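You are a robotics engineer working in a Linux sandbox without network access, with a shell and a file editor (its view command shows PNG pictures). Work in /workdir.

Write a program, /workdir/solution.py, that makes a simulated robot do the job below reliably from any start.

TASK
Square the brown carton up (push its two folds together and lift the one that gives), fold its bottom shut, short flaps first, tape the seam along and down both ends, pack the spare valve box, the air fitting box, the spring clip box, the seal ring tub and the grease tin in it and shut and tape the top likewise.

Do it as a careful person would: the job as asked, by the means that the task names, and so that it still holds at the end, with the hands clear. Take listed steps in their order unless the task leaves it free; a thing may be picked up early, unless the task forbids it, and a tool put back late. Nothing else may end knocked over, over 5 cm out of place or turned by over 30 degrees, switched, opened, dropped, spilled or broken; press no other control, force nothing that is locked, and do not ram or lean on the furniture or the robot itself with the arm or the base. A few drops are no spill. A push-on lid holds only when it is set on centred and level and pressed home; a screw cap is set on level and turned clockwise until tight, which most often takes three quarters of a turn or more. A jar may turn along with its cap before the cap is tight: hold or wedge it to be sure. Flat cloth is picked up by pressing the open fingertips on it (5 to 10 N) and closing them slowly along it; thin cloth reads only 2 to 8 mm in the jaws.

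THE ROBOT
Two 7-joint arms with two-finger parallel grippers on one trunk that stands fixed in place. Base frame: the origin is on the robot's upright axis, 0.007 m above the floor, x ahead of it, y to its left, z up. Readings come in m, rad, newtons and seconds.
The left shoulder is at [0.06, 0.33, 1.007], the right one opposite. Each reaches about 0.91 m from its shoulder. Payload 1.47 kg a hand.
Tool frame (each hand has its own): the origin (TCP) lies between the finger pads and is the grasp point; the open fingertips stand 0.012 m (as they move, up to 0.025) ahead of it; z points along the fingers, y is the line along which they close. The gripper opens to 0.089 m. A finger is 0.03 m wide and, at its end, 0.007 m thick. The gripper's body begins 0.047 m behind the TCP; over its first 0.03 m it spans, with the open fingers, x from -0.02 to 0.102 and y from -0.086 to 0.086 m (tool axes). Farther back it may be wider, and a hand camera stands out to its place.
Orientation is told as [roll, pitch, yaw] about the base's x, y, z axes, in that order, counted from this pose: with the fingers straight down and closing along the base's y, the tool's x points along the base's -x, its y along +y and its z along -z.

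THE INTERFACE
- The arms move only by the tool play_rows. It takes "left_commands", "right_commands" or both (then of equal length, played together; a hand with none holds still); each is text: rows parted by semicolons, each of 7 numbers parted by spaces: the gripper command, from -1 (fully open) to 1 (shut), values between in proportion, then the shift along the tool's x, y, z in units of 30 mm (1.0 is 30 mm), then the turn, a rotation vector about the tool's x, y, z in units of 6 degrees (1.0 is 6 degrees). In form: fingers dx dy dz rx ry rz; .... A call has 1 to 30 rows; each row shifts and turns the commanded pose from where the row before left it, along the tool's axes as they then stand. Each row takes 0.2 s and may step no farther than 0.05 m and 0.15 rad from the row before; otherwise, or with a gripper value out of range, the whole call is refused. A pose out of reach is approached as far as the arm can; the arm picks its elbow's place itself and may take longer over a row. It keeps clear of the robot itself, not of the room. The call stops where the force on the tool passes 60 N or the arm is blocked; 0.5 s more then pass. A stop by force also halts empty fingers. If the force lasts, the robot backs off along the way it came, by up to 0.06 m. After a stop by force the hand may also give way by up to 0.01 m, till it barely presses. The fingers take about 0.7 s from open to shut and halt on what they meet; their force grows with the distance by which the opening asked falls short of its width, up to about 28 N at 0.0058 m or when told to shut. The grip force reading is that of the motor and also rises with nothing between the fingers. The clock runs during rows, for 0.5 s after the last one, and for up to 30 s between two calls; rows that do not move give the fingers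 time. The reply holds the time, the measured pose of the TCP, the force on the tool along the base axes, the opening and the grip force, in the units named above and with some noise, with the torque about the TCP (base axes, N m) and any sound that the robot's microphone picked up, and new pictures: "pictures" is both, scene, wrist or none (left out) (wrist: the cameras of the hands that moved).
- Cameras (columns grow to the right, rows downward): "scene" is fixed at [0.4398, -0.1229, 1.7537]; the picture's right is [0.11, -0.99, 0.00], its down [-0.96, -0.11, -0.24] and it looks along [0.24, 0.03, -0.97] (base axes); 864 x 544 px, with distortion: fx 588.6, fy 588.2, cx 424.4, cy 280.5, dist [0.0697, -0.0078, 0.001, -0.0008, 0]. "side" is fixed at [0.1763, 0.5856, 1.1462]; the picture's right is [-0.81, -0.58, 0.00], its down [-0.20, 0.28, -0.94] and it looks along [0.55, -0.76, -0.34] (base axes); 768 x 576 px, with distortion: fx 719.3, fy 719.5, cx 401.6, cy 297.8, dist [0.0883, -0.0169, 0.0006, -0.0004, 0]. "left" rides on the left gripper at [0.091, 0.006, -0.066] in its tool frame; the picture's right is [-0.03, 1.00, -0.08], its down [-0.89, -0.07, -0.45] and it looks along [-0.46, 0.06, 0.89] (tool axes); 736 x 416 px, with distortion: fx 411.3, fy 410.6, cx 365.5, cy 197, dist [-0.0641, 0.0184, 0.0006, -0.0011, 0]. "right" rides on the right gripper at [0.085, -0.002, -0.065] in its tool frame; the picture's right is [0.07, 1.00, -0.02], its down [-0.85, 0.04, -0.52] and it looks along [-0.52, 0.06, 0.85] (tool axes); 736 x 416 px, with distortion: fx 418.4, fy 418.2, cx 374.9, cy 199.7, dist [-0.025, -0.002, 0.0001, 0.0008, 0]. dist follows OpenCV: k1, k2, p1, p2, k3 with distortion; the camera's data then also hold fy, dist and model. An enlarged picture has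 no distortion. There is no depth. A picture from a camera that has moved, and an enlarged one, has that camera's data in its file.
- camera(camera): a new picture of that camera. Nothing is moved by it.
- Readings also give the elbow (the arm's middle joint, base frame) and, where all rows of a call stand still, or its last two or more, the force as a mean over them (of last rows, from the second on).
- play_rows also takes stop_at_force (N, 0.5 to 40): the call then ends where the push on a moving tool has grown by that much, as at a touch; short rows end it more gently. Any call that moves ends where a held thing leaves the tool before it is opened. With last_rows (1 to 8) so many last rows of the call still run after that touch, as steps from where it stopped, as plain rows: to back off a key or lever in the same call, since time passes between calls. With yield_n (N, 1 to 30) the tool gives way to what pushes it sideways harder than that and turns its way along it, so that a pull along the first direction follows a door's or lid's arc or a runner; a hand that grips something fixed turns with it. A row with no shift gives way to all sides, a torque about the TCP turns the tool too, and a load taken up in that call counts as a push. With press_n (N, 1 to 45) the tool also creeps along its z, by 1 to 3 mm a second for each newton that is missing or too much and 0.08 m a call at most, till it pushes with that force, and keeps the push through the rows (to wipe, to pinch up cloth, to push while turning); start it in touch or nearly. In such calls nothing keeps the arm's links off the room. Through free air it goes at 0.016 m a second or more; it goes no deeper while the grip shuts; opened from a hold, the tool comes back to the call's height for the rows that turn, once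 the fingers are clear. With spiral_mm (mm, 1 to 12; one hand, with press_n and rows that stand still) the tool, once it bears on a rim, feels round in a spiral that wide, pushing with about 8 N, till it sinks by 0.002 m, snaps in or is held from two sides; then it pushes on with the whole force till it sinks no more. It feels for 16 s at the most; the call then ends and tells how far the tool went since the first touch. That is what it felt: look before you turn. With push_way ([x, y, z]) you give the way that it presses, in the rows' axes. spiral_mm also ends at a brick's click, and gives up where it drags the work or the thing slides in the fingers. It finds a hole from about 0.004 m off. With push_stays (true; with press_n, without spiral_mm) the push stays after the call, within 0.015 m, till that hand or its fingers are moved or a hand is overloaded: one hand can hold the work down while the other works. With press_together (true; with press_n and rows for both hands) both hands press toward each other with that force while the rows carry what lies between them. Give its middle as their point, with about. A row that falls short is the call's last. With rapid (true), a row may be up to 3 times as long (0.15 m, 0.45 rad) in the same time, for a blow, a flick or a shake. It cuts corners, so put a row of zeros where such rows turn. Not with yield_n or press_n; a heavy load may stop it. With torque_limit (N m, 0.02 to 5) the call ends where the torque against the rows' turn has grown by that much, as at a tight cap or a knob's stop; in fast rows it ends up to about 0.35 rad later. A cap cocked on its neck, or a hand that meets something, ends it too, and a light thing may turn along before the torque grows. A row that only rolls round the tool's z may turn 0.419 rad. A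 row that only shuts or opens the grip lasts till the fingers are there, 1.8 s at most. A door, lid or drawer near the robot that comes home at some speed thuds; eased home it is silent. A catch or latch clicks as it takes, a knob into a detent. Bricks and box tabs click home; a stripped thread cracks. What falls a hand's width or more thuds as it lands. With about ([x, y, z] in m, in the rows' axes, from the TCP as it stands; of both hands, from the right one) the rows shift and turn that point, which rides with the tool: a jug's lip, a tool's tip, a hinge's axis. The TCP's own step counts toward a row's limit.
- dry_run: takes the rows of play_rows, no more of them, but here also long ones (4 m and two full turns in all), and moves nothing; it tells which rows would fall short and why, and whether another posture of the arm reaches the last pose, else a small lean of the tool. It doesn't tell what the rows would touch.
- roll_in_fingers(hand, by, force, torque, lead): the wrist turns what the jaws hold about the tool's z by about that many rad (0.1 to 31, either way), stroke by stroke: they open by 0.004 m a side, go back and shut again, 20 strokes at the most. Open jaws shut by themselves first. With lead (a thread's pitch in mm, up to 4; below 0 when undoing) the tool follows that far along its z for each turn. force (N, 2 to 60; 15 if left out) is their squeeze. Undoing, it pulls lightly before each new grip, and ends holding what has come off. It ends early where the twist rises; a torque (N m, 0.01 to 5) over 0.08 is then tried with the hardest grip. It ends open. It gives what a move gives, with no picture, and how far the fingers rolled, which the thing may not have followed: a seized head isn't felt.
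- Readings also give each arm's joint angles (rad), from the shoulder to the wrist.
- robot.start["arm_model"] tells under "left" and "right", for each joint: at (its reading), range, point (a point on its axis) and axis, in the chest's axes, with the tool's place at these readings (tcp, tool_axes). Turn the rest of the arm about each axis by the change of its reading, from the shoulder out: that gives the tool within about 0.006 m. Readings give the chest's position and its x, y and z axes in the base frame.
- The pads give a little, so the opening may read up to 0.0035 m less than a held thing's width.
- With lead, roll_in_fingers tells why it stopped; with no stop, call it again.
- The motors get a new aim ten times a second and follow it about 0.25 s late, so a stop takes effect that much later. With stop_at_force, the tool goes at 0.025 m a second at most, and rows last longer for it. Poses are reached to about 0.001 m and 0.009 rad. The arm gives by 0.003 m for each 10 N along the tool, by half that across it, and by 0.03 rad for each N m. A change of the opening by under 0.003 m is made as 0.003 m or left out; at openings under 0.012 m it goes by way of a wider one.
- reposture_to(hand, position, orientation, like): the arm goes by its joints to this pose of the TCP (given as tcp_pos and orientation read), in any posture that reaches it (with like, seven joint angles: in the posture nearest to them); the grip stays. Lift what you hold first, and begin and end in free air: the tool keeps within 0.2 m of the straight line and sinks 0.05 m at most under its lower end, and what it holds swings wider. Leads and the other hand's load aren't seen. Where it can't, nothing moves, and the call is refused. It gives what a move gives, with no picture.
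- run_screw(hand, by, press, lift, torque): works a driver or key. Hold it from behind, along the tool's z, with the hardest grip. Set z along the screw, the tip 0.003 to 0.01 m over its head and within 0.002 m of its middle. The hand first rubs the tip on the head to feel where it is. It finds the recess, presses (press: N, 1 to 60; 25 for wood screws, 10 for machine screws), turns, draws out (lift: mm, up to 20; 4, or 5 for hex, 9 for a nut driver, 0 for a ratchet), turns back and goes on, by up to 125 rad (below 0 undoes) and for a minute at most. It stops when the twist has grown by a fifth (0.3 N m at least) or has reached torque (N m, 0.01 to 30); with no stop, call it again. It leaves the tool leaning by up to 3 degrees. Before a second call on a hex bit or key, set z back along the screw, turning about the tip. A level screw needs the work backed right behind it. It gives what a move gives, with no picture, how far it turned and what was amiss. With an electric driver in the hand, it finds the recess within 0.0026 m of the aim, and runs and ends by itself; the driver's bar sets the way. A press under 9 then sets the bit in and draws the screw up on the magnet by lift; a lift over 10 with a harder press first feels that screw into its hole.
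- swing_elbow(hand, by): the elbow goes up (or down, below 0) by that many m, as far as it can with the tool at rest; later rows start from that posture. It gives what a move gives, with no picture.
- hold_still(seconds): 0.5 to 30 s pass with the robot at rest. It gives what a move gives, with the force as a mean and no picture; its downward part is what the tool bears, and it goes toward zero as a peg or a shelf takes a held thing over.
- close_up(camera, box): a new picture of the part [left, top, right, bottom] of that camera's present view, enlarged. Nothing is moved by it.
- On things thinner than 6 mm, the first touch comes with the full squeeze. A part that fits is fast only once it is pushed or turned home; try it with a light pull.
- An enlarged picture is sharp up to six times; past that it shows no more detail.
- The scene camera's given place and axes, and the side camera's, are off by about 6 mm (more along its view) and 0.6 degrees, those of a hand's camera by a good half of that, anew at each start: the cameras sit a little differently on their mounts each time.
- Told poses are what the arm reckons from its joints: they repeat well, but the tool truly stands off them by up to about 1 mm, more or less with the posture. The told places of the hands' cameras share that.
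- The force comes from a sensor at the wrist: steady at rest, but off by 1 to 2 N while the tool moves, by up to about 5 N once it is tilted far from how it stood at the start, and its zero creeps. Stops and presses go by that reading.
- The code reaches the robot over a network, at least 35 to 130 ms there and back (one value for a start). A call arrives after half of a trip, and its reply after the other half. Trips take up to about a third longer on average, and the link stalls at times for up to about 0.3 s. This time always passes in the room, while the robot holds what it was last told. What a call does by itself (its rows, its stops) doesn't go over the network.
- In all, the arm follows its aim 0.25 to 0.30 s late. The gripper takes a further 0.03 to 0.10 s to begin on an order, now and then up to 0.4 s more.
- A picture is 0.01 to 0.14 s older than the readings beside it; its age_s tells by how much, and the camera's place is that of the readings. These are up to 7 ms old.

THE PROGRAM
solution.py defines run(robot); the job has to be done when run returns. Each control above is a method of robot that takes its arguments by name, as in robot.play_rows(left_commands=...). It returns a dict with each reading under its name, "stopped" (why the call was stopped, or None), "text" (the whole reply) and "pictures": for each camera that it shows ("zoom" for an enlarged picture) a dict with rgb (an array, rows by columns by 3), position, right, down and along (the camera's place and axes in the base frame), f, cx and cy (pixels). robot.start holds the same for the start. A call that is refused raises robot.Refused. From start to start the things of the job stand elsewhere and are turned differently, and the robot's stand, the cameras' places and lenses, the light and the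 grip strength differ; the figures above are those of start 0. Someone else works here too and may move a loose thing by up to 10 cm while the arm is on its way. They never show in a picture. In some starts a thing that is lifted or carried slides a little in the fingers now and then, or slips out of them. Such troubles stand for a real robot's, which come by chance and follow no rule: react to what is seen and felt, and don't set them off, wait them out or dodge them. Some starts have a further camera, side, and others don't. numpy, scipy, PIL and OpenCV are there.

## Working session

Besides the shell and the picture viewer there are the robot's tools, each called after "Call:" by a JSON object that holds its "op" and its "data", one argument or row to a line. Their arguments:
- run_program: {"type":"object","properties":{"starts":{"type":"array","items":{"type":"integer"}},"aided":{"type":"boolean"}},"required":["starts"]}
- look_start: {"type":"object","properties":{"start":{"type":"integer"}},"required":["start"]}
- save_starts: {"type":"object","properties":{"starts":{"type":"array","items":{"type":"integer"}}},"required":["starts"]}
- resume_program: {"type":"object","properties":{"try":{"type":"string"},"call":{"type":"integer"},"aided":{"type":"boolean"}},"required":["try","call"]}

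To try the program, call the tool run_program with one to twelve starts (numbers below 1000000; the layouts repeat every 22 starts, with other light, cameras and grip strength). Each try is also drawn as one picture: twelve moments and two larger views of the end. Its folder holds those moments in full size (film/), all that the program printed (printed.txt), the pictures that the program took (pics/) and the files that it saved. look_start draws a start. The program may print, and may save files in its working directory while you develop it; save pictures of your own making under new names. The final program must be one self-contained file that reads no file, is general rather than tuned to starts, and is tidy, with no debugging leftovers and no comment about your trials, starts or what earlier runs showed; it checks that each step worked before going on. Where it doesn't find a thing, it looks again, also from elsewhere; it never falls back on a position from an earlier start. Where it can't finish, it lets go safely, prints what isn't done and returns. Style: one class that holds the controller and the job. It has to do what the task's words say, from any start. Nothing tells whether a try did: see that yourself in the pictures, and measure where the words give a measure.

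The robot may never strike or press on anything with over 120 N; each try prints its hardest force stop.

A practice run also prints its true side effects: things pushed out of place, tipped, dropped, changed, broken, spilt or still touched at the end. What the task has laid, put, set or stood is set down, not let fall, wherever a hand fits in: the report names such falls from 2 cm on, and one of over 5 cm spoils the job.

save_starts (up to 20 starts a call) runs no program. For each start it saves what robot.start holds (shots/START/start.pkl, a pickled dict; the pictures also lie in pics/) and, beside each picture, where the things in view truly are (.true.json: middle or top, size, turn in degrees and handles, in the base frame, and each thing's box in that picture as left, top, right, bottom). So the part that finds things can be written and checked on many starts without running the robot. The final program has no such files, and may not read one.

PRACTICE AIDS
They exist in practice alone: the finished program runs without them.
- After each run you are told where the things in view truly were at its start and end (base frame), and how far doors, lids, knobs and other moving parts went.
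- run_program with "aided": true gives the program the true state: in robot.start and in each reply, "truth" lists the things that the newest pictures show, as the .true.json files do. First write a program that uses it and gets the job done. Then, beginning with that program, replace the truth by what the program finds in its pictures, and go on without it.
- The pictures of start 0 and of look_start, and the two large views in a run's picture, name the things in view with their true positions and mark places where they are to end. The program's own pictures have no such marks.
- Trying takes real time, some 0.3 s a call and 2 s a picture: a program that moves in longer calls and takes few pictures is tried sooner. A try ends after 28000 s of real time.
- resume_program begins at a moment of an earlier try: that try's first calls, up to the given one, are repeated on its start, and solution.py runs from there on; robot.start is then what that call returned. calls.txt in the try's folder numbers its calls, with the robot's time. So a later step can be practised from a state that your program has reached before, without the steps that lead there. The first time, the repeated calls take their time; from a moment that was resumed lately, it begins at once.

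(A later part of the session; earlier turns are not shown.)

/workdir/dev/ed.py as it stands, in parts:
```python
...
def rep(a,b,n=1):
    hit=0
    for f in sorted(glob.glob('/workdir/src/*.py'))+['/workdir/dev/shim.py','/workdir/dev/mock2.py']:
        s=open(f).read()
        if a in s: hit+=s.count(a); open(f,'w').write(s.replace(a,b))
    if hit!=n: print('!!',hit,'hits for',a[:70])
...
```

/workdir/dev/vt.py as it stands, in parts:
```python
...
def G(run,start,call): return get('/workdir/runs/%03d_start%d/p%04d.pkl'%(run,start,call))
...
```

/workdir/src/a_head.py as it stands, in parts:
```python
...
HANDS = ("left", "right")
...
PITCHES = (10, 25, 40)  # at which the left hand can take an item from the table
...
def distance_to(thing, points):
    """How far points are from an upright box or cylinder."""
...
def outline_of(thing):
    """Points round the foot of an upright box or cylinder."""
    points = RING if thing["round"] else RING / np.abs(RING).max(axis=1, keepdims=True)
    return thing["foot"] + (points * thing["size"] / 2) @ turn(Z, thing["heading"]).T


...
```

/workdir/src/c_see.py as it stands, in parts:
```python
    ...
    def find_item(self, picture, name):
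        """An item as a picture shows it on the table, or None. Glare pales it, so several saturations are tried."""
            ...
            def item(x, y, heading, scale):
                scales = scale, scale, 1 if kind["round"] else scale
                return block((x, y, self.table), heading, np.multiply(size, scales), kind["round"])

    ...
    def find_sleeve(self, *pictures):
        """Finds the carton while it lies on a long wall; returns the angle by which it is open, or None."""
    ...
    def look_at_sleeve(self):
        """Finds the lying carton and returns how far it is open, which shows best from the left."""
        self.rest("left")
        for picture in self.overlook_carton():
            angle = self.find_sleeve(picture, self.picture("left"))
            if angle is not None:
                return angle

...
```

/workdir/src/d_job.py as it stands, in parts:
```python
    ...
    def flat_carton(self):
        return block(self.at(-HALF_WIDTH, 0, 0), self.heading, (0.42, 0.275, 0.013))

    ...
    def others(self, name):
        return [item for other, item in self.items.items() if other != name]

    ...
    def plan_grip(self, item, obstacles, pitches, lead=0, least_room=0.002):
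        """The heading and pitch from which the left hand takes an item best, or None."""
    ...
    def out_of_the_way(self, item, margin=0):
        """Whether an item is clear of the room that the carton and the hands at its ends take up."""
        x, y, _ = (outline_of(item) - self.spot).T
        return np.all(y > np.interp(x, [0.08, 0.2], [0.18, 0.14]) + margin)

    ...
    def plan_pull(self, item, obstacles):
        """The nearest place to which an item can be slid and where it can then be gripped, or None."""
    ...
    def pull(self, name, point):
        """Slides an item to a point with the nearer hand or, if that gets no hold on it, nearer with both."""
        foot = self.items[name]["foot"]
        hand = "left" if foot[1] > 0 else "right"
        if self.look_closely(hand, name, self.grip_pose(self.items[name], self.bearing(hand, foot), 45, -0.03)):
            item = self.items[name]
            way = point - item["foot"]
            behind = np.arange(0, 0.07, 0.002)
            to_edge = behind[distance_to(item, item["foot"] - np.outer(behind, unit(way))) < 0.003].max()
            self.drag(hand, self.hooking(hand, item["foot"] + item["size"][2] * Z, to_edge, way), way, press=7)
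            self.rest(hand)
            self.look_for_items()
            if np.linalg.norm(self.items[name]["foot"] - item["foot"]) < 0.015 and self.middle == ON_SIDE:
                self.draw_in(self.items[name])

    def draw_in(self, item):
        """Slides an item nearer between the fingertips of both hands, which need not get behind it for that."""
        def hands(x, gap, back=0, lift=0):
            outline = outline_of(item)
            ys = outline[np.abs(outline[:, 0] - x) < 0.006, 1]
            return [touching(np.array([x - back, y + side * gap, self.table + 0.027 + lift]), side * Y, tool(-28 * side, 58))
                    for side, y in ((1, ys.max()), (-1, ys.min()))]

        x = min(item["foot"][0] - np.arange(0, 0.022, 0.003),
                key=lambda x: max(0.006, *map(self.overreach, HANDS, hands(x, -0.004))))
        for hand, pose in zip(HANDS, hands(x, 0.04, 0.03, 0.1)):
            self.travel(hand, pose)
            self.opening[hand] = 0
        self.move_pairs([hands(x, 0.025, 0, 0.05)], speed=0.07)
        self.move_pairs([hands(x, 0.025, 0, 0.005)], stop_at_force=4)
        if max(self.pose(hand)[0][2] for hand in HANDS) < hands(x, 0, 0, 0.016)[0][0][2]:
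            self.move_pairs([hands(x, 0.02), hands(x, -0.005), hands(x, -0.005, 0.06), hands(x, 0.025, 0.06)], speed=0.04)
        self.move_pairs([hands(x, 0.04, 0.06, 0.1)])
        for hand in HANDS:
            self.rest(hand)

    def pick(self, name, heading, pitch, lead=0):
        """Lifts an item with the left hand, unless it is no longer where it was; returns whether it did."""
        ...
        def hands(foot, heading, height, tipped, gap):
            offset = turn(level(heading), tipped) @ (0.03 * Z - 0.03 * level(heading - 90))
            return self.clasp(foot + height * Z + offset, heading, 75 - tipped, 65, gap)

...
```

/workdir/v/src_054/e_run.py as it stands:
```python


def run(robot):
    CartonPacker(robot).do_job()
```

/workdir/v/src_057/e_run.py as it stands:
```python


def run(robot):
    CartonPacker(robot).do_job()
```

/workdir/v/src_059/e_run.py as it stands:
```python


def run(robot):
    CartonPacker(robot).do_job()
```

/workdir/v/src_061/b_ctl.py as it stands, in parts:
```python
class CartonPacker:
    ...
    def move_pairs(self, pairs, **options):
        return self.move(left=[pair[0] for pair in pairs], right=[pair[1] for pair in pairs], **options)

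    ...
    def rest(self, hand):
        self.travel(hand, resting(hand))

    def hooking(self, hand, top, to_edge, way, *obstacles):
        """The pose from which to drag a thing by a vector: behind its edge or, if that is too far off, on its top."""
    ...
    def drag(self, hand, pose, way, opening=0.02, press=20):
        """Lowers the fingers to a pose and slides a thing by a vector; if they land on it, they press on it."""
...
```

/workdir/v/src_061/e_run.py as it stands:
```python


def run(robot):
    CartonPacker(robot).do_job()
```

```bash
cd /workdir && python3 - <<'E'
import sys; sys.path.insert(0,'dev')
from ed import *
rep('''            self.drag(hand, self.hooking(hand, item["foot"] + item["size"][2] * Z, to_edge, way), way, press=7)
''','''            top = item["foot"] + min(item["size"]) * Z
            self.drag(hand, self.hooking(hand, top, to_edge, way), way, press=7)
''')
rep('''        self.move_pairs([hands(x, 0.04, 0.06, 0.1)])
        for hand in HANDS:
            self.rest(hand)
''','''        self.move_pairs([hands(x, 0.04, 0.06, 0.1)])
        self.rest("right")
        self.look_at_sleeve()
        self.rest("right")
''')
E
cat > dev/t37.py <<'E'
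import sys; sys.path.insert(0,'dev')
from vt import *
d=G(62,174,97); s=d['s']; p=d['pic']
print(s.foot,s.heading,s.find_sleeve(p),s.foot,s.heading)
n='spring clip box'; it=s.items[n]=s.find_item(p,n); ob=s.others(n)+[s.flat_carton()]
print(it, s.out_of_the_way(it), s.plan_grip(it,[],PITCHES), s.plan_grip(it,ob,PITCHES), s.plan_pull(it,ob), s.plan_pull(it,[s.flat_carton()]), distance_to(s.flat_carton(),outline_of(it)).min())
E
python3 dev/t37.py; sed -n 400,920p src/d_job.py
```

```text
[ 0.66 -0.1   0.76] 103.26791946813127 1.679735025725175 [ 0.64 -0.1   0.75] 111.83071677733122
{'foot': array([0.78, 0.03, 0.75]), 'heading': np.float64(185.07111792064575), 'size': array([0.07, 0.04, 0.03]), 'round': False, 'share': np.float64(0.7590545204257308)} False (np.float64(365.07111792064575), 25) (np.float64(365.07111792064575), 25) [0.78 0.06 0.75] [0.82 0.23 0.75] 0.0010985169154519303
            self.move_pairs([hands(self.spot, ACROSS, 0.21, tipped, 0.06) for tipped in (90, 45, 0)])
        self.move_pairs([hands(self.spot, ACROSS, 0.3, 0, 0.08)])

    def turn_askew(self):
        """Turns the open carton on the spot, by its near long flap."""
        def pinch(part):
            heading = self.heading + part * (ASKEW - self.heading)
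            point = self.foot + part * (self.spot - self.foot) - (HALF_WIDTH + BOARD / 2) * level(heading - 90)
            return point + (self.middle + HALF_HEIGHT + 0.07) * Z, tool(heading - 180)

        for _ in range(4):
            self.look_at_carton(shut=False)
            if np.linalg.norm(self.foot - self.spot) < 0.02 and abs(self.heading - ASKEW) < 5:
                return
            self.travel("right", shifted(pinch(0), 0.09 * Z))
            self.fingers("right", 0.06)
            self.move(right=pinch(0), speed=0.1)
            self.fingers("right", 0)
            lag = 0.045 * level(ASKEW) * (self.middle == ON_FLAPS)  # with no bottom yet, its far wall trails
            self.move(right=[shifted(pinch(part), part * lag) for part in np.linspace(0, 1, 7)] + [pinch(1)],
                      speed=0.05, spin=30)
            self.fingers("right", 0.04)
            self.shift("right", 0.09 * Z)
            self.foot, self.heading = self.spot, ASKEW
        raise RuntimeError("the carton could not be turned")

    def turn_shut(self, goal):
        """Turns the carton on the spot to a heading, between both hands, once its flaps are folded."""
        def hands(part, gap, lift=0):
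            heading = self.heading + part * (goal - self.heading)
            point = self.foot + part * (self.spot - self.foot) - 0.02 * level(heading - 90)
            return self.clasp(point + (self.middle + HALF_HEIGHT - 0.012 + lift) * Z, heading, 40, 0, gap)

        if np.linalg.norm(self.foot - self.spot) < 0.03 and abs(self.heading - goal) < 8:
            return
        for hand, pose in zip(HANDS[::-1], hands(0, 0.022, 0.07)[::-1]):
            self.travel(hand, pose)
            self.opening[hand] = 0
        self.move_pairs([hands(0, 0.022, 0.04), hands(0, 0.022), hands(0, -0.001)], speed=0.04)
        self.move_pairs([hands(part, -0.001) for part in np.linspace(0, 1, 11)], speed=0.1, spin=25)
        self.move_pairs([hands(1, 0.025)], speed=0.05)
        self.move_pairs([hands(1, 0.06, 0.1)])
        self.foot, self.heading = self.spot, goal
        self.look_at_carton(shut=True)

    def stand_bottom_up(self):
        if self.middle == ON_SIDE:
            self.square_up()
            self.tip_over(ON_FLAPS)
        self.turn_askew()

    def stand_upright(self):
        if self.middle == ON_FLAPS:
            self.look_at_carton(shut=True)
            self.turn_shut(ACROSS)
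            self.tip_over(ON_SIDE, ON_BOTTOM)
        elif self.middle == ON_SIDE:
            self.look_at_sleeve()
            self.tip_over(ON_BOTTOM)
        self.turn_askew()

    # ------------------------------------------------------------------------------------------ folding the flaps

    def on_short_flap(self, end, angle, radius, across):
        """A point on the outside of the near (1) or far (-1) short flap, and the normal there."""
        out = end * level(self.heading)
        normal = cos(angle) * out + sin(angle) * Z
        hinge = self.at(end * (HALF_LENGTH + BOARD / 2), across, self.middle + HALF_HEIGHT - SHORT_DROP)
        return hinge + radius * (cos(angle) * Z - sin(angle) * out) + BOARD / 2 * normal, normal

    def on_long_flap(self, hand, angle, inset=None, gap=0):
        """The pose of a hand on its long flap: on the edge, firmly enough to lead it by friction, or inset from it."""
        if hand == "left":
            side, along, rotation = 1, 0.07, tool(self.heading - 90, 0, -20)
        else:
            side, along, rotation = -1, -0.03, tool(self.heading + 90, -22)
        radius = FLAP - (inset or np.interp(angle, [0, 30, 60, 90], [0.0095, 0.0055, 0.0025, 0.0005]))
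        across = HALF_WIDTH + BOARD / 2 + (BOARD / 2 + gap) * cos(angle) - radius * sin(angle)
        height = self.middle + HALF_HEIGHT + radius * cos(angle) + (BOARD / 2 + gap) * sin(angle)
        return placed(self.at(along, side * across, height), rotation)

    def fold_shut(self):
        """Folds the four flaps that stand up. It ends with the left hand pressing on the seam."""
        def near_flap(angle, gap=0):
            point, normal = self.on_short_flap(1, angle, np.interp(angle, [20, 55], [0.068, 0.045]), -0.027)
            return touching(point + gap * normal, normal, tool(self.heading - 180, 50))

        def far_flap(angle, gap=0):
            point, normal = self.on_short_flap(-1, angle, np.interp(angle, [0, 90], [0.062, 0.076]), -0.036)
            rotation = tool(self.heading + 90, -12, np.interp(angle, [0, 48], [18, 0]))
            return placed(point + gap * normal, rotation, np.array([0.0135, -0.046, 0.012]))

        # Both short flaps go down together; the open right hand then spans the gap and holds the two.
        self.travel("right", shifted(far_flap(0, 0.024), 0.08 * Z))
        self.fingers("right", OPEN)
        self.travel("left", shifted(near_flap(0, 0.016), 0.07 * Z))
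        self.fingers("left", 0)
        self.move(left=near_flap(0, 0.016), right=far_flap(0, 0.024), speed=0.1)
        angles = [(0, 0), (15, 15), (32, 28), (50, 38), (68, 48), (85, 60), (100, 75), (100, 90)]
        self.move_pairs([(near_flap(near), far_flap(far)) for near, far in angles]
                        + [(near_flap(100), far_flap(90, -0.011))], speed=0.05)
        self.shift("left", 0.03 * Z + 0.02 * level(self.heading), 0.12 * Z + 0.04 * level(self.heading))
        self.travel("left", shifted(self.aim["left"], 0.02 * Z))  # brings the elbow back up

        # Half folded, the left long flap keeps the short ones down, and the right hand is free for its own.
        self.move(left=shifted(self.on_long_flap("left", 0), 0.04 * Z))
        self.move(left=[self.on_long_flap("left", angle) for angle in (0, 5, 15, 30, 40, 50)], speed=0.045)
        self.shift("right", -0.12 * self.aim["right"][1][:, 2], speed=0.12)
        self.opening["right"] = 0
        self.move(right=shifted(self.on_long_flap("right", 0), 0.03 * Z), speed=0.05)
        self.move(right=[self.on_long_flap("right", angle) for angle in (0, 5, 15, 30, 45, 60, 75, 84, 70, 55)],
                  speed=0.045)
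        self.close_seam()

    def shut_long_flaps(self):
        """Shuts the long flaps anew, which have been folded before."""
        for hand in HANDS[::-1]:
            self.travel(hand, shifted(self.on_long_flap(hand, 10, 0.01, 0.01), 0.05 * Z))
            self.opening[hand] = 0
            self.move(**{hand: [self.on_long_flap(hand, angle, 0.01, 0.005) for angle in (10, 30, 50)]}, speed=0.06)
        self.close_seam()

    def close_seam(self):
        """Shuts the right long flap by its face, which leaves the seam free for the left hand and its flap."""
        self.move(right=[self.on_long_flap("right", *step) for step in
                         ((48, 0.028, 0.006), (62, 0.03, 0.002), (76, 0.032), (90, 0.032))], speed=0.045)
        if self.move(left=[self.on_long_flap("left", angle) for angle in (60, 75, 90)], stop_at_force=18):
            raise RuntimeError("a long flap jammed")
        self.shift("left", -0.007 * Z, speed=0.04)
        self.shift("right", 0.03 * Z, 0.1 * Z + 0.1 * level(self.heading + 90))
        self.hold_seam()

    def hold_seam(self):
        """Makes the left hand press firmly on the shut flaps; a stop of either arm takes that pressure off."""
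        for _ in range(4):
            self.shift("left", (self.force("left")[2] - 20) / STIFFNESS * Z, speed=0.04)
            offset = self.pose("left")[0] - self.on_long_flap("left", 90)[0]
            if self.force("left")[2] > 16 or offset[2] < -0.007:
                break
        self.seam_held = -0.007 < offset[2] < 0.008 and np.linalg.norm(offset) < 0.032
        if not self.seam_held:
            raise RuntimeError("the flaps are not held shut")

    # ---------------------------------------------------------------------------------------------------- taping

    def holding_gun(self, gun):
        """The pose of the right hand that gives the gun a pose."""
        position, rotation = self.gun_in_hand
        return gun[0] + gun[1] @ position, gun[1] @ rotation

    def roller_at(self, along, height, slope, across=0):
        """The pose that puts the roller at a point by the seam, with the handle rising at a slope along it."""
        back = cos(slope) * level(self.heading) + sin(slope) * Z
        side = level(self.heading + 90)
        point = self.at(along, across, self.middle + HALF_HEIGHT + BOARD / 2 + height)
        return self.holding_gun((point, np.column_stack([-back, np.cross(back, side), side])))

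    def carrying_pose(self):
        return np.array([0.6, -0.5, self.table + 0.27]), tool(-20, 40)

    def take_gun(self):
        """Takes up the gun by its handle, after bringing it to lie so that this can be done."""
        self.gun_in_hand = grip_on_gun()
        for _ in range(10):
            self.look_for_gun()
            remedy = self.remedy_for_gun()
            if remedy:
                remedy()
                if self.seam_held:
                    self.hold_seam()
                    self.look_at_seam()
            elif self.look_closely_at_gun():
                grip = self.holding_gun(self.gun)
                if self.grip_handle(grip):
                    self.gun_as_gripped = self.find_gun_in_hand(self.picture("right", open_hand=False))
                    if self.gun_as_gripped is not None:
                        self.holding["right"] = True
                        self.shift("right", 0.06 * Z, speed=0.05)
                        self.move(right=[shifted(grip, 0.12 * Z - 0.05 * X), self.carrying_pose()])
                        return
                self.leave_handle()
        raise RuntimeError("the tape gun could not be taken up")

    def remedy_for_gun(self):
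        """What has to be done next so that the gun can be taken up as it lies, or None."""
        origin, axes = self.gun
        end, hub_up = origin + axes @ GUN_END, axes[2, 2]
        if hub_up < -0.5 and self.inside_table(end) < -0.03 and abs(heading_of(axes[:, 0]) + 8) < 15:
            return self.roll_gun_over
        if (hub_up < 0.5 or axes[:, 0] @ level(self.bearing("right", origin + axes @ GUN_GRIP)) < -0.25
                or np.any(distance_to(self.standing_carton(), [origin, end]) < (0.07, 0.13))):
            return self.fetch_gun
        if not self.within_reach("right", shifted(self.holding_gun(self.gun), 0.05 * Z)):
            return self.pull_gun
        return None

    def grip_handle(self, pose):
        """Lowers the right fingers round the gun's handle and shuts them; returns whether they have it."""
        self.opening["right"] = 0.065
        self.move(right=shifted(pose, 0.045 * Z), speed=0.1)
        self.move(right=pose, stop_at_force=4)
        if np.linalg.norm(self.pose("right")[0] - pose[0]) > 0.005:
            return False
        self.fingers("right", 0)
        return self.has_hold("right")

    def leave_handle(self):
        self.holding["right"] = False
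        self.fingers("right", 0.075)
        self.shift("right", 0.05 * Z, 0.08 * Z - 0.04 * X)

    def measure_gun_in_hand(self):
        slip = self.find_gun_in_hand(self.picture("right", open_hand=False))
        if slip is None:
            raise RuntimeError("the tape gun sits askew in the fingers")
        self.gun_in_hand = grip_on_gun(*(slip - self.gun_as_gripped))

    def pull_gun(self):
        """Slides the gun nearer: by its handle if it lies crosswise, which turns it too, or else by its roll."""
        origin, axes = self.gun
        outward = level(self.bearing("right", origin + axes @ GUN_HUB))
        crosswise = outward @ axes[:, 1]
        if abs(crosswise) > 0.5:
            top, to_edge = [-0.215, GUN_GRIP[1], 0.012], 0.014
            way = -0.06 * unit(outward + np.sign(crosswise) * axes[:, 1])
        else:
            top, to_edge, way = GUN_HUB, ROLL_RADIUS, -0.07 * outward
        self.drag("right", self.hooking("right", origin + axes @ top, to_edge, way), way)

    def drag_gun(self):
        """Slides a fallen gun by its roll toward the free part of the table."""
        origin, axes = self.gun
        top = origin + axes @ (GUN_HUB * [1, 1, axes[2, 2]])
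        doubt = 0.027 * (abs(axes[2, 2]) < 0.5)  # the place of a gun that stands on edge is known only roughly
        way = (0.1 + 2 * doubt) * unit((self.brink - 0.1 * Y - top) * [1, 1, 0])
        self.drag("right", self.hooking("right", top, ROLL_RADIUS + doubt, way, self.standing_carton()), way)

    def fetch_gun(self):
        """Brings a fallen gun to the table's edge, and its handle toward the robot as far as one grip allows."""
        (origin, axes), carton = self.gun, self.standing_carton()
        point, middle, heading = origin + axes @ GUN_HANDLE, origin + axes @ GUN_MIDDLE, heading_of(axes[:, 0])
        way, bearing = (self.brink - middle) * [1, 1, 0], self.bearing("right", point)
        aside = wrap(2 * (heading - bearing)) / 2
        for pitch in (0, 20, GUN_PITCH):
            grip = point, tool(bearing + aside, pitch)
            room = distance_to(carton, hand_points(grip, OPEN)).min()
            if room > 0.01 and self.within_reach("right", shifted(grip, 0.1 * Z)):
                break
        else:
            self.drag_gun()
            return
        twist = np.clip(aside + wrap(heading_of(self.edges[0][0]) - 8 - heading), pitch - 130, 130 - pitch) - aside
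        turns = [turn(Z, angle) for angle in np.linspace(0, twist, 6)]
        if abs(axes[2, 2]) < 0.5:  # it stands on edge, and is tilted till it comes to lie
            way += 0.05 * X
            tilt = np.sign(level(heading + 90) @ level(bearing))
            turns = [turn(level(heading), tilt * angle) for angle in (0, 25, 50)]
        poses = [grip, shifted(grip, way * [0.3, 0.5, 0])]
        poses += [(middle + way + rotation @ (point - middle), rotation @ grip[1]) for rotation in turns]
        self.travel("right", shifted(grip, 0.1 * Z))
        if self.grip_handle(grip):
            self.move(right=[shifted(pose, 0.012 * Z) for pose in poses] + poses[-1:], speed=0.1)
        self.leave_handle()

    def roll_gun_over(self):
        """Rolls over a gun that lies hub down at the table's edge, with the hand in line with its handle."""
        def on_end(lift, roll, pitch=90):
            origin, axes = self.gun
            return origin + axes @ GUN_END + lift * Z, tool(heading_of(axes[:, 0]), pitch) @ turn(Z, -roll)

        self.travel("right", on_end(0.08, 35, 80), POSTURE_ROLL)
        if self.grip_handle(on_end(0, 8)):
            self.move(right=[on_end(0.027 * sin(roll) ** 0.5, roll) for roll in range(20, 181, 20)])
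        self.fingers("right", 0.05)
        self.move(right=[shifted(self.aim["right"], 0.045 * Z), on_end(0.12, 90, 60)], speed=0.1)

    def place_for_gun(self):
        """The pose in which the gun was found, or the nearest to it that the arm reaches."""
        home, axes = self.gun_home
        middle = home + axes @ GUN_MIDDLE
        nearer = -level(self.bearing("right", middle))
        choices = itertools.product(np.arange(0, 0.2, 0.01), range(-60, 61, 6))
        for distance, twist in sorted(choices, key=lambda choice: np.hypot((choice[0] / 0.04) ** 2, (choice[1] / 25) ** 2)):
            rotation = turn(Z, twist) @ axes
            place = middle + distance * nearer - rotation @ GUN_MIDDLE, rotation
            if self.within_reach("right", shifted(self.holding_gun(place), 0.05 * Z)):
                return place
        raise RuntimeError("the tape gun's place is out of reach")

    def put_gun_back(self):
        pose = self.holding_gun(self.place_for_gun())
        self.travel("right", self.carrying_pose())
        self.move(right=[shifted(pose, 0.12 * Z - 0.05 * X), shifted(pose, 0.035 * Z)], speed=0.15)
        self.move(right=shifted(pose, 0.001 * Z), stop_at_force=10)
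        self.leave_handle()

    def roll_on_wall(self, end, slope, *heights):
        """Presses the roller on the near (1) or far (-1) wall at height after height; returns the along aimed at."""
        along = end * (HALF_LENGTH + BOARD + ROLLER + 0.012)
        self.move(right=self.roller_at(along, heights[0], slope), speed=0.1)
        self.gun_weight, opening, push = self.force("right"), self.now["right_opening"], 0
        for height in heights:
            for _ in range(8):
                along -= end * np.clip((6.5 - push) * (1 / STIFFNESS + GUN_GIVE * sin(slope) ** 2), -0.004, 0.012)
                self.roll((along, height, slope))
                push = end * (self.force("right") - self.gun_weight) @ level(self.heading)
                pried = self.now["right_opening"] > opening + 0.0009  # a weak grip passes on no more
                if push > (4.3 if pried else 5.7):
                    break
            else:
                raise RuntimeError("the roller did not bear on the carton's end")
        return along

    def roll_on_seam(self, height, *stops):
        """Rolls from stop to stop, each an along and a slope, and keeps up the push; returns the height aimed at."""
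        for along, slope in stops:
            for _ in range(3):
                self.roll((along, height, slope))
                push = np.linalg.norm(self.force("right") - self.gun_weight)
                height += np.clip((push - 8) * (1 / STIFFNESS + GUN_GIVE * cos(slope) ** 2), -0.005, 0.004)
                if push > 5.5:
                    break
            else:
                raise RuntimeError("the roller did not bear on the seam")
        return height

    def roll(self, *way):
        self.move(right=[self.roller_at(*point) for point in way], speed=0.04, spin=20)

    def lay_strip(self):
        """Lays one strip up the far end, along the seam and down the near end, and cuts it."""
        end = HALF_LENGTH + BOARD
        self.travel("right", self.roller_at(-0.16, 0.02, 81, -0.14), POSTURE_TAPE)
        self.measure_gun_in_hand()
        self.hold_seam()
        self.move(right=[self.roller_at(-0.165, -0.052, 81, -0.1), self.roller_at(-0.165, -0.052, 81)], speed=0.15)
        self.sounds = []
        far = self.roll_on_wall(-1, 81, -0.052)
        self.roll((far, -0.008, 76), (-end - 0.008, 0.003, 74), (-end - 0.004, ROLLER, 73), (-end + 0.006, ROLLER, 73))
        height = self.roll_on_seam(0.007, (-end + 0.014, 73), (-0.075, 73), (-0.025, 73))
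        if "rip" not in self.sounds:
            raise RuntimeError("the tape was not heard to unroll")

        # Tape and roller hold the flaps now; the left hand makes way, and then steadies the carton from the side.
        pin = placed(self.at(0, 0.025, self.middle + HALF_HEIGHT), tool(90, -30))
        lifted = shifted(self.aim["left"], 0.06 * Z + 0.01 * level(self.heading))
        self.seam_held = False
        self.move(left=[lifted, shifted(lifted, 0.12 * level(self.heading - 90)), shifted(pin, 0.05 * Z + 0.16 * Y)])
        self.roll_on_seam(height, (0.02, 66), (0.07, 58), (end - 0.008, 42))
        self.move(left=shifted(pin, 0.025 * Z))
        self.move(left=shifted(pin, -0.012 * Z), speed=0.04)
        self.roll((end, ROLLER, 40), (end + 0.02, ROLLER, 40))
        near = self.roll_on_wall(1, 39, -0.012, -0.033, -0.053)

        # Raising the handle brings the blade to the wall.
        self.sounds = []
        for slope in (44, 48, 51, 54):
            self.roll((near + 0.003, -0.053, slope))
            if "snap" in self.sounds:
                break
        self.move(right=self.roller_at(0.165, -0.05, 45), speed=0.13)
        self.move(left=[shifted(pin, 0.05 * Z), shifted(pin, 0.1 * Z + 0.15 * Y)])
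        self.move(right=[self.roller_at(0.165, 0.04, 50), self.roller_at(0.12, 0.1, 50, -0.03)], speed=0.13)

    def tape_seam(self):
        """Tapes the seam; once more if the tape is not seen all along."""
        strips = 0
        while self.seam_held or not self.tape_is_laid():
            if strips == 2:
                raise RuntimeError("the tape does not lie all along the seam and down both ends")
            if not self.seam_held:
                self.turn_shut(ASKEW)
                self.shut_long_flaps()
            self.look_at_seam()
            self.take_gun()
            self.lay_strip()
            self.put_gun_back()
            strips += 1

    def tidy_gun(self):
        """Puts the gun back if it is not where it belongs."""
        self.look_for_gun()
        (origin, axes), (home, home_axes) = self.gun, self.place_for_gun()
        if (np.linalg.norm(origin - home + (axes - home_axes) @ GUN_MIDDLE) > 0.02
                or abs(wrap(heading_of(axes[:, 0]) - heading_of(home_axes[:, 0]))) > 10):
            self.take_gun()
            self.put_gun_back()

    # --------------------------------------------------------------------------------------------------- packing

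    def pack(self):
        """Packs the items that are left, while the right hand backs the carton."""
        for name in ITEMS:
            if name not in self.packed:
                self.look_for_items()
                self.pack_item(name)
        self.leave_carton()
        self.look_at_carton(shut=False)

    def pack_item(self, name):
        kind, carton = ITEMS[name], self.standing_carton()
        for _ in range(8):
            grip = self.plan_grip(self.items[name], self.others(name) + [carton], [kind["pitch"]], kind["lead"], 0)
            if not grip:
                self.leave_carton()
                self.rearrange([name], carton)
                continue
            self.back_up_carton()
            if self.pick(name, *grip, kind["lead"]):
                self.put_in(name)
                return
        raise RuntimeError(f"the {name} could not be packed")

    def backing_pose(self):
        """The pose in which the right fingertips lie against the carton's near long wall."""
        return placed(self.at(0, -HALF_WIDTH - BOARD - 0.001, 0.08), tool(self.heading - 90, 60), np.array([0.0145, 0, 0.012]))

    def backs_carton(self):
        return np.linalg.norm(self.aim["right"][0] - self.backing_pose()[0]) < 0.02

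    def back_up_carton(self):
        """Sets the right hand against the carton, so that it cannot be pushed that way."""
        away, pose = level(self.heading - 90), self.backing_pose()
        if not self.backs_carton():
            self.travel("right", shifted(pose, 0.17 * Z - 0.06 * away))
            self.opening["right"] = OPEN
            self.move(right=shifted(pose, -0.03 * away))
        self.move(right=pose, speed=0.04)

    def leave_carton(self):
        if self.backs_carton():
            self.shift("right", -0.06 * level(self.heading - 90), 0.17 * Z)

    def put_in(self, name):
        """Carries the held item over the flaps, lowers it into the middle of the carton and on into its slot."""
        kind, far = ITEMS[name], self.heading - 180
        item = dict(self.items[name], foot=self.at(*kind["slot"], 2 * BOARD))
        slot = self.grip_pose(item, far + kind["turn"], kind["pitch"], kind["lead"])
        gate = (self.at(0, 0, 0.275), tool(far, 18))
        self.move(left=(self.aim["left"][0] * [0.9, 1, 0] + gate[0][2] * Z, tool(heading_of(self.aim["left"][1][:, 0]), 18)))
        try:
            self.move(left=[self.halfway(gate), gate])
            self.move(left=[shifted(gate, -0.08 * Z), shifted(slot, 0.07 * Z), shifted(slot, 0.055 * Z)], speed=0.1)
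            self.set_down(item, slot, 0.011 * level(self.heading - 90))
        finally:  # an item that slips out over the opening is in the carton too
            if not self.holding["left"] and distance_to(self.standing_carton(), self.pose("left")[0] * [1, 1, 0]) < -0.02:
                self.packed.append(name)
                del self.items[name]
        self.shift("left", 0.045 * Z, speed=0.08)
        if kind["sweep"]:
            self.sweep(item, *kind["sweep"])
        self.move(left=[shifted(slot, 0.07 * Z), shifted(gate, -0.08 * Z), gate], speed=0.12)

    def sweep(self, item, along, pitch):
        """Pushes a box over to the near long wall; the fingers rise as they go, so that they do not wedge it."""
        _, width, height = item["size"]

        def finger(across, lift, roll):
            point = self.at(along, across, height + lift + 0.0155 * sin(pitch))
            return placed(point, tool(self.heading - 180, pitch, roll))

        self.fingers("left", 0)
        start, end = width / 2 + 0.015, width + 0.01 - HALF_WIDTH
        self.move(left=finger(start, 0.022, 11), speed=0.08)
        self.move(left=[finger(start, -0.008, 11), finger(start - 0.008, -0.008, 4), finger(end, -0.002, -8)],
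                  stop_at_force=7)
        self.move(left=[finger(end + 0.01, 0.002, -8), finger(0, 0.025, 0)], speed=0.08)

    # --------------------------------------------------------------------------------------------------- the job

    def steps(self):
        """The steps of the job, each with how often it may be begun."""
        return [("find the things", self.get_bearings, 2),
                ("make room", self.make_room, 6),
                ("square the carton up", self.stand_bottom_up, 4),
                ("fold the bottom shut", self.fold_shut, 1),
                ("tape the bottom", self.tape_seam, 6),
                ("stand it upright", self.stand_upright, 3),
                ("pack the items", self.pack, 8),
                ("fold the top shut", self.fold_shut, 1),
                ("tape the top", self.tape_seam, 6),
                ("put the tape gun back", self.tidy_gun, 3)]

    def persist(self, step, tries):
        """Does a step; where that fails, the hands let go, and it is begun anew."""
        for tried in range(tries):
            try:
                if tried:
                    self.let_go("right")
                    if not self.seam_held:
                        self.let_go("left")
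                step()
                return
            except RuntimeError:
                if tried == tries - 1:
                    raise

    def let_go(self, hand):
        """Sets down what a hand holds, and takes the hand up and away."""
        if hand == "left" and self.holding[hand]:
            self.shift(hand, (self.table - self.aim[hand][0][2]) * Z, stop_at_force=3)
            self.holding[hand] = False
            self.fingers(hand, self.now["left_opening"] + 0.012)
        ways = [shifted(self.aim[hand], rise * Z) for rise in np.arange(0, self.table + 0.34 - self.aim[hand][0][2], 0.02)]
        self.move(**{hand: [pose for pose in ways if self.within_reach(hand, pose)][-1:]}, speed=0.12)
        if self.holding[hand]:
            self.shift(hand, 0.08 * Z - 0.03 * X)
            self.put_gun_back()
        self.rest(hand)

    def do_job(self):
        steps = self.steps()
        for done, (_, step, tries) in enumerate(steps):
            try:
                self.persist(step, tries)
            except (RuntimeError, self.robot.Refused) as error:
                print(f"Stopped: {error}. Not done:", "; ".join(name for name, *_ in steps[done:]))
                break
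        for hand in HANDS[::-1]:
            try:
                self.let_go(hand)
```

```bash
cd /workdir && python3 dev/build.py dev && cp -r src v/src_063; cat dev/build.py; cat dev/sum.sh
```

```text
"""build.py final | build.py dev [last] [extra.py]"""
import sys,glob
src=''.join(open(f).read() for f in sorted(glob.glob('/workdir/src/[a-d]_*.py')))
a=sys.argv[1:]; extra=''
if a[-1].endswith('.py'): extra=open(a.pop()).read()
if a[0]=='final': out=''.join(l for l in src.splitlines(True) if 'self.dbg' not in l)+open('/workdir/src/e_run.py').read()
else: out=src+open('/workdir/dev/shim.py').read()+'LAST=%d\n'%(int(a[1]) if len(a)>1 else 99)
out+=extra
open('/workdir/solution.py','w').write(out); compile(out,'s','exec')
#!/bin/bash
# sum.sh run : one line per start
cd /workdir; date +%d-%H:%M; for d in $(ls -d runs/$1* | sort -V); do echo "== ${d#*start} $(grep STEP $d/log.txt | tail -1 | cut -d' ' -f2) $(grep ^END $d/log.txt)"; grep "^Stopped\|^The \|^!" $d/log.txt | sed 's/Not done.*//' | cut -c1-170; done
```

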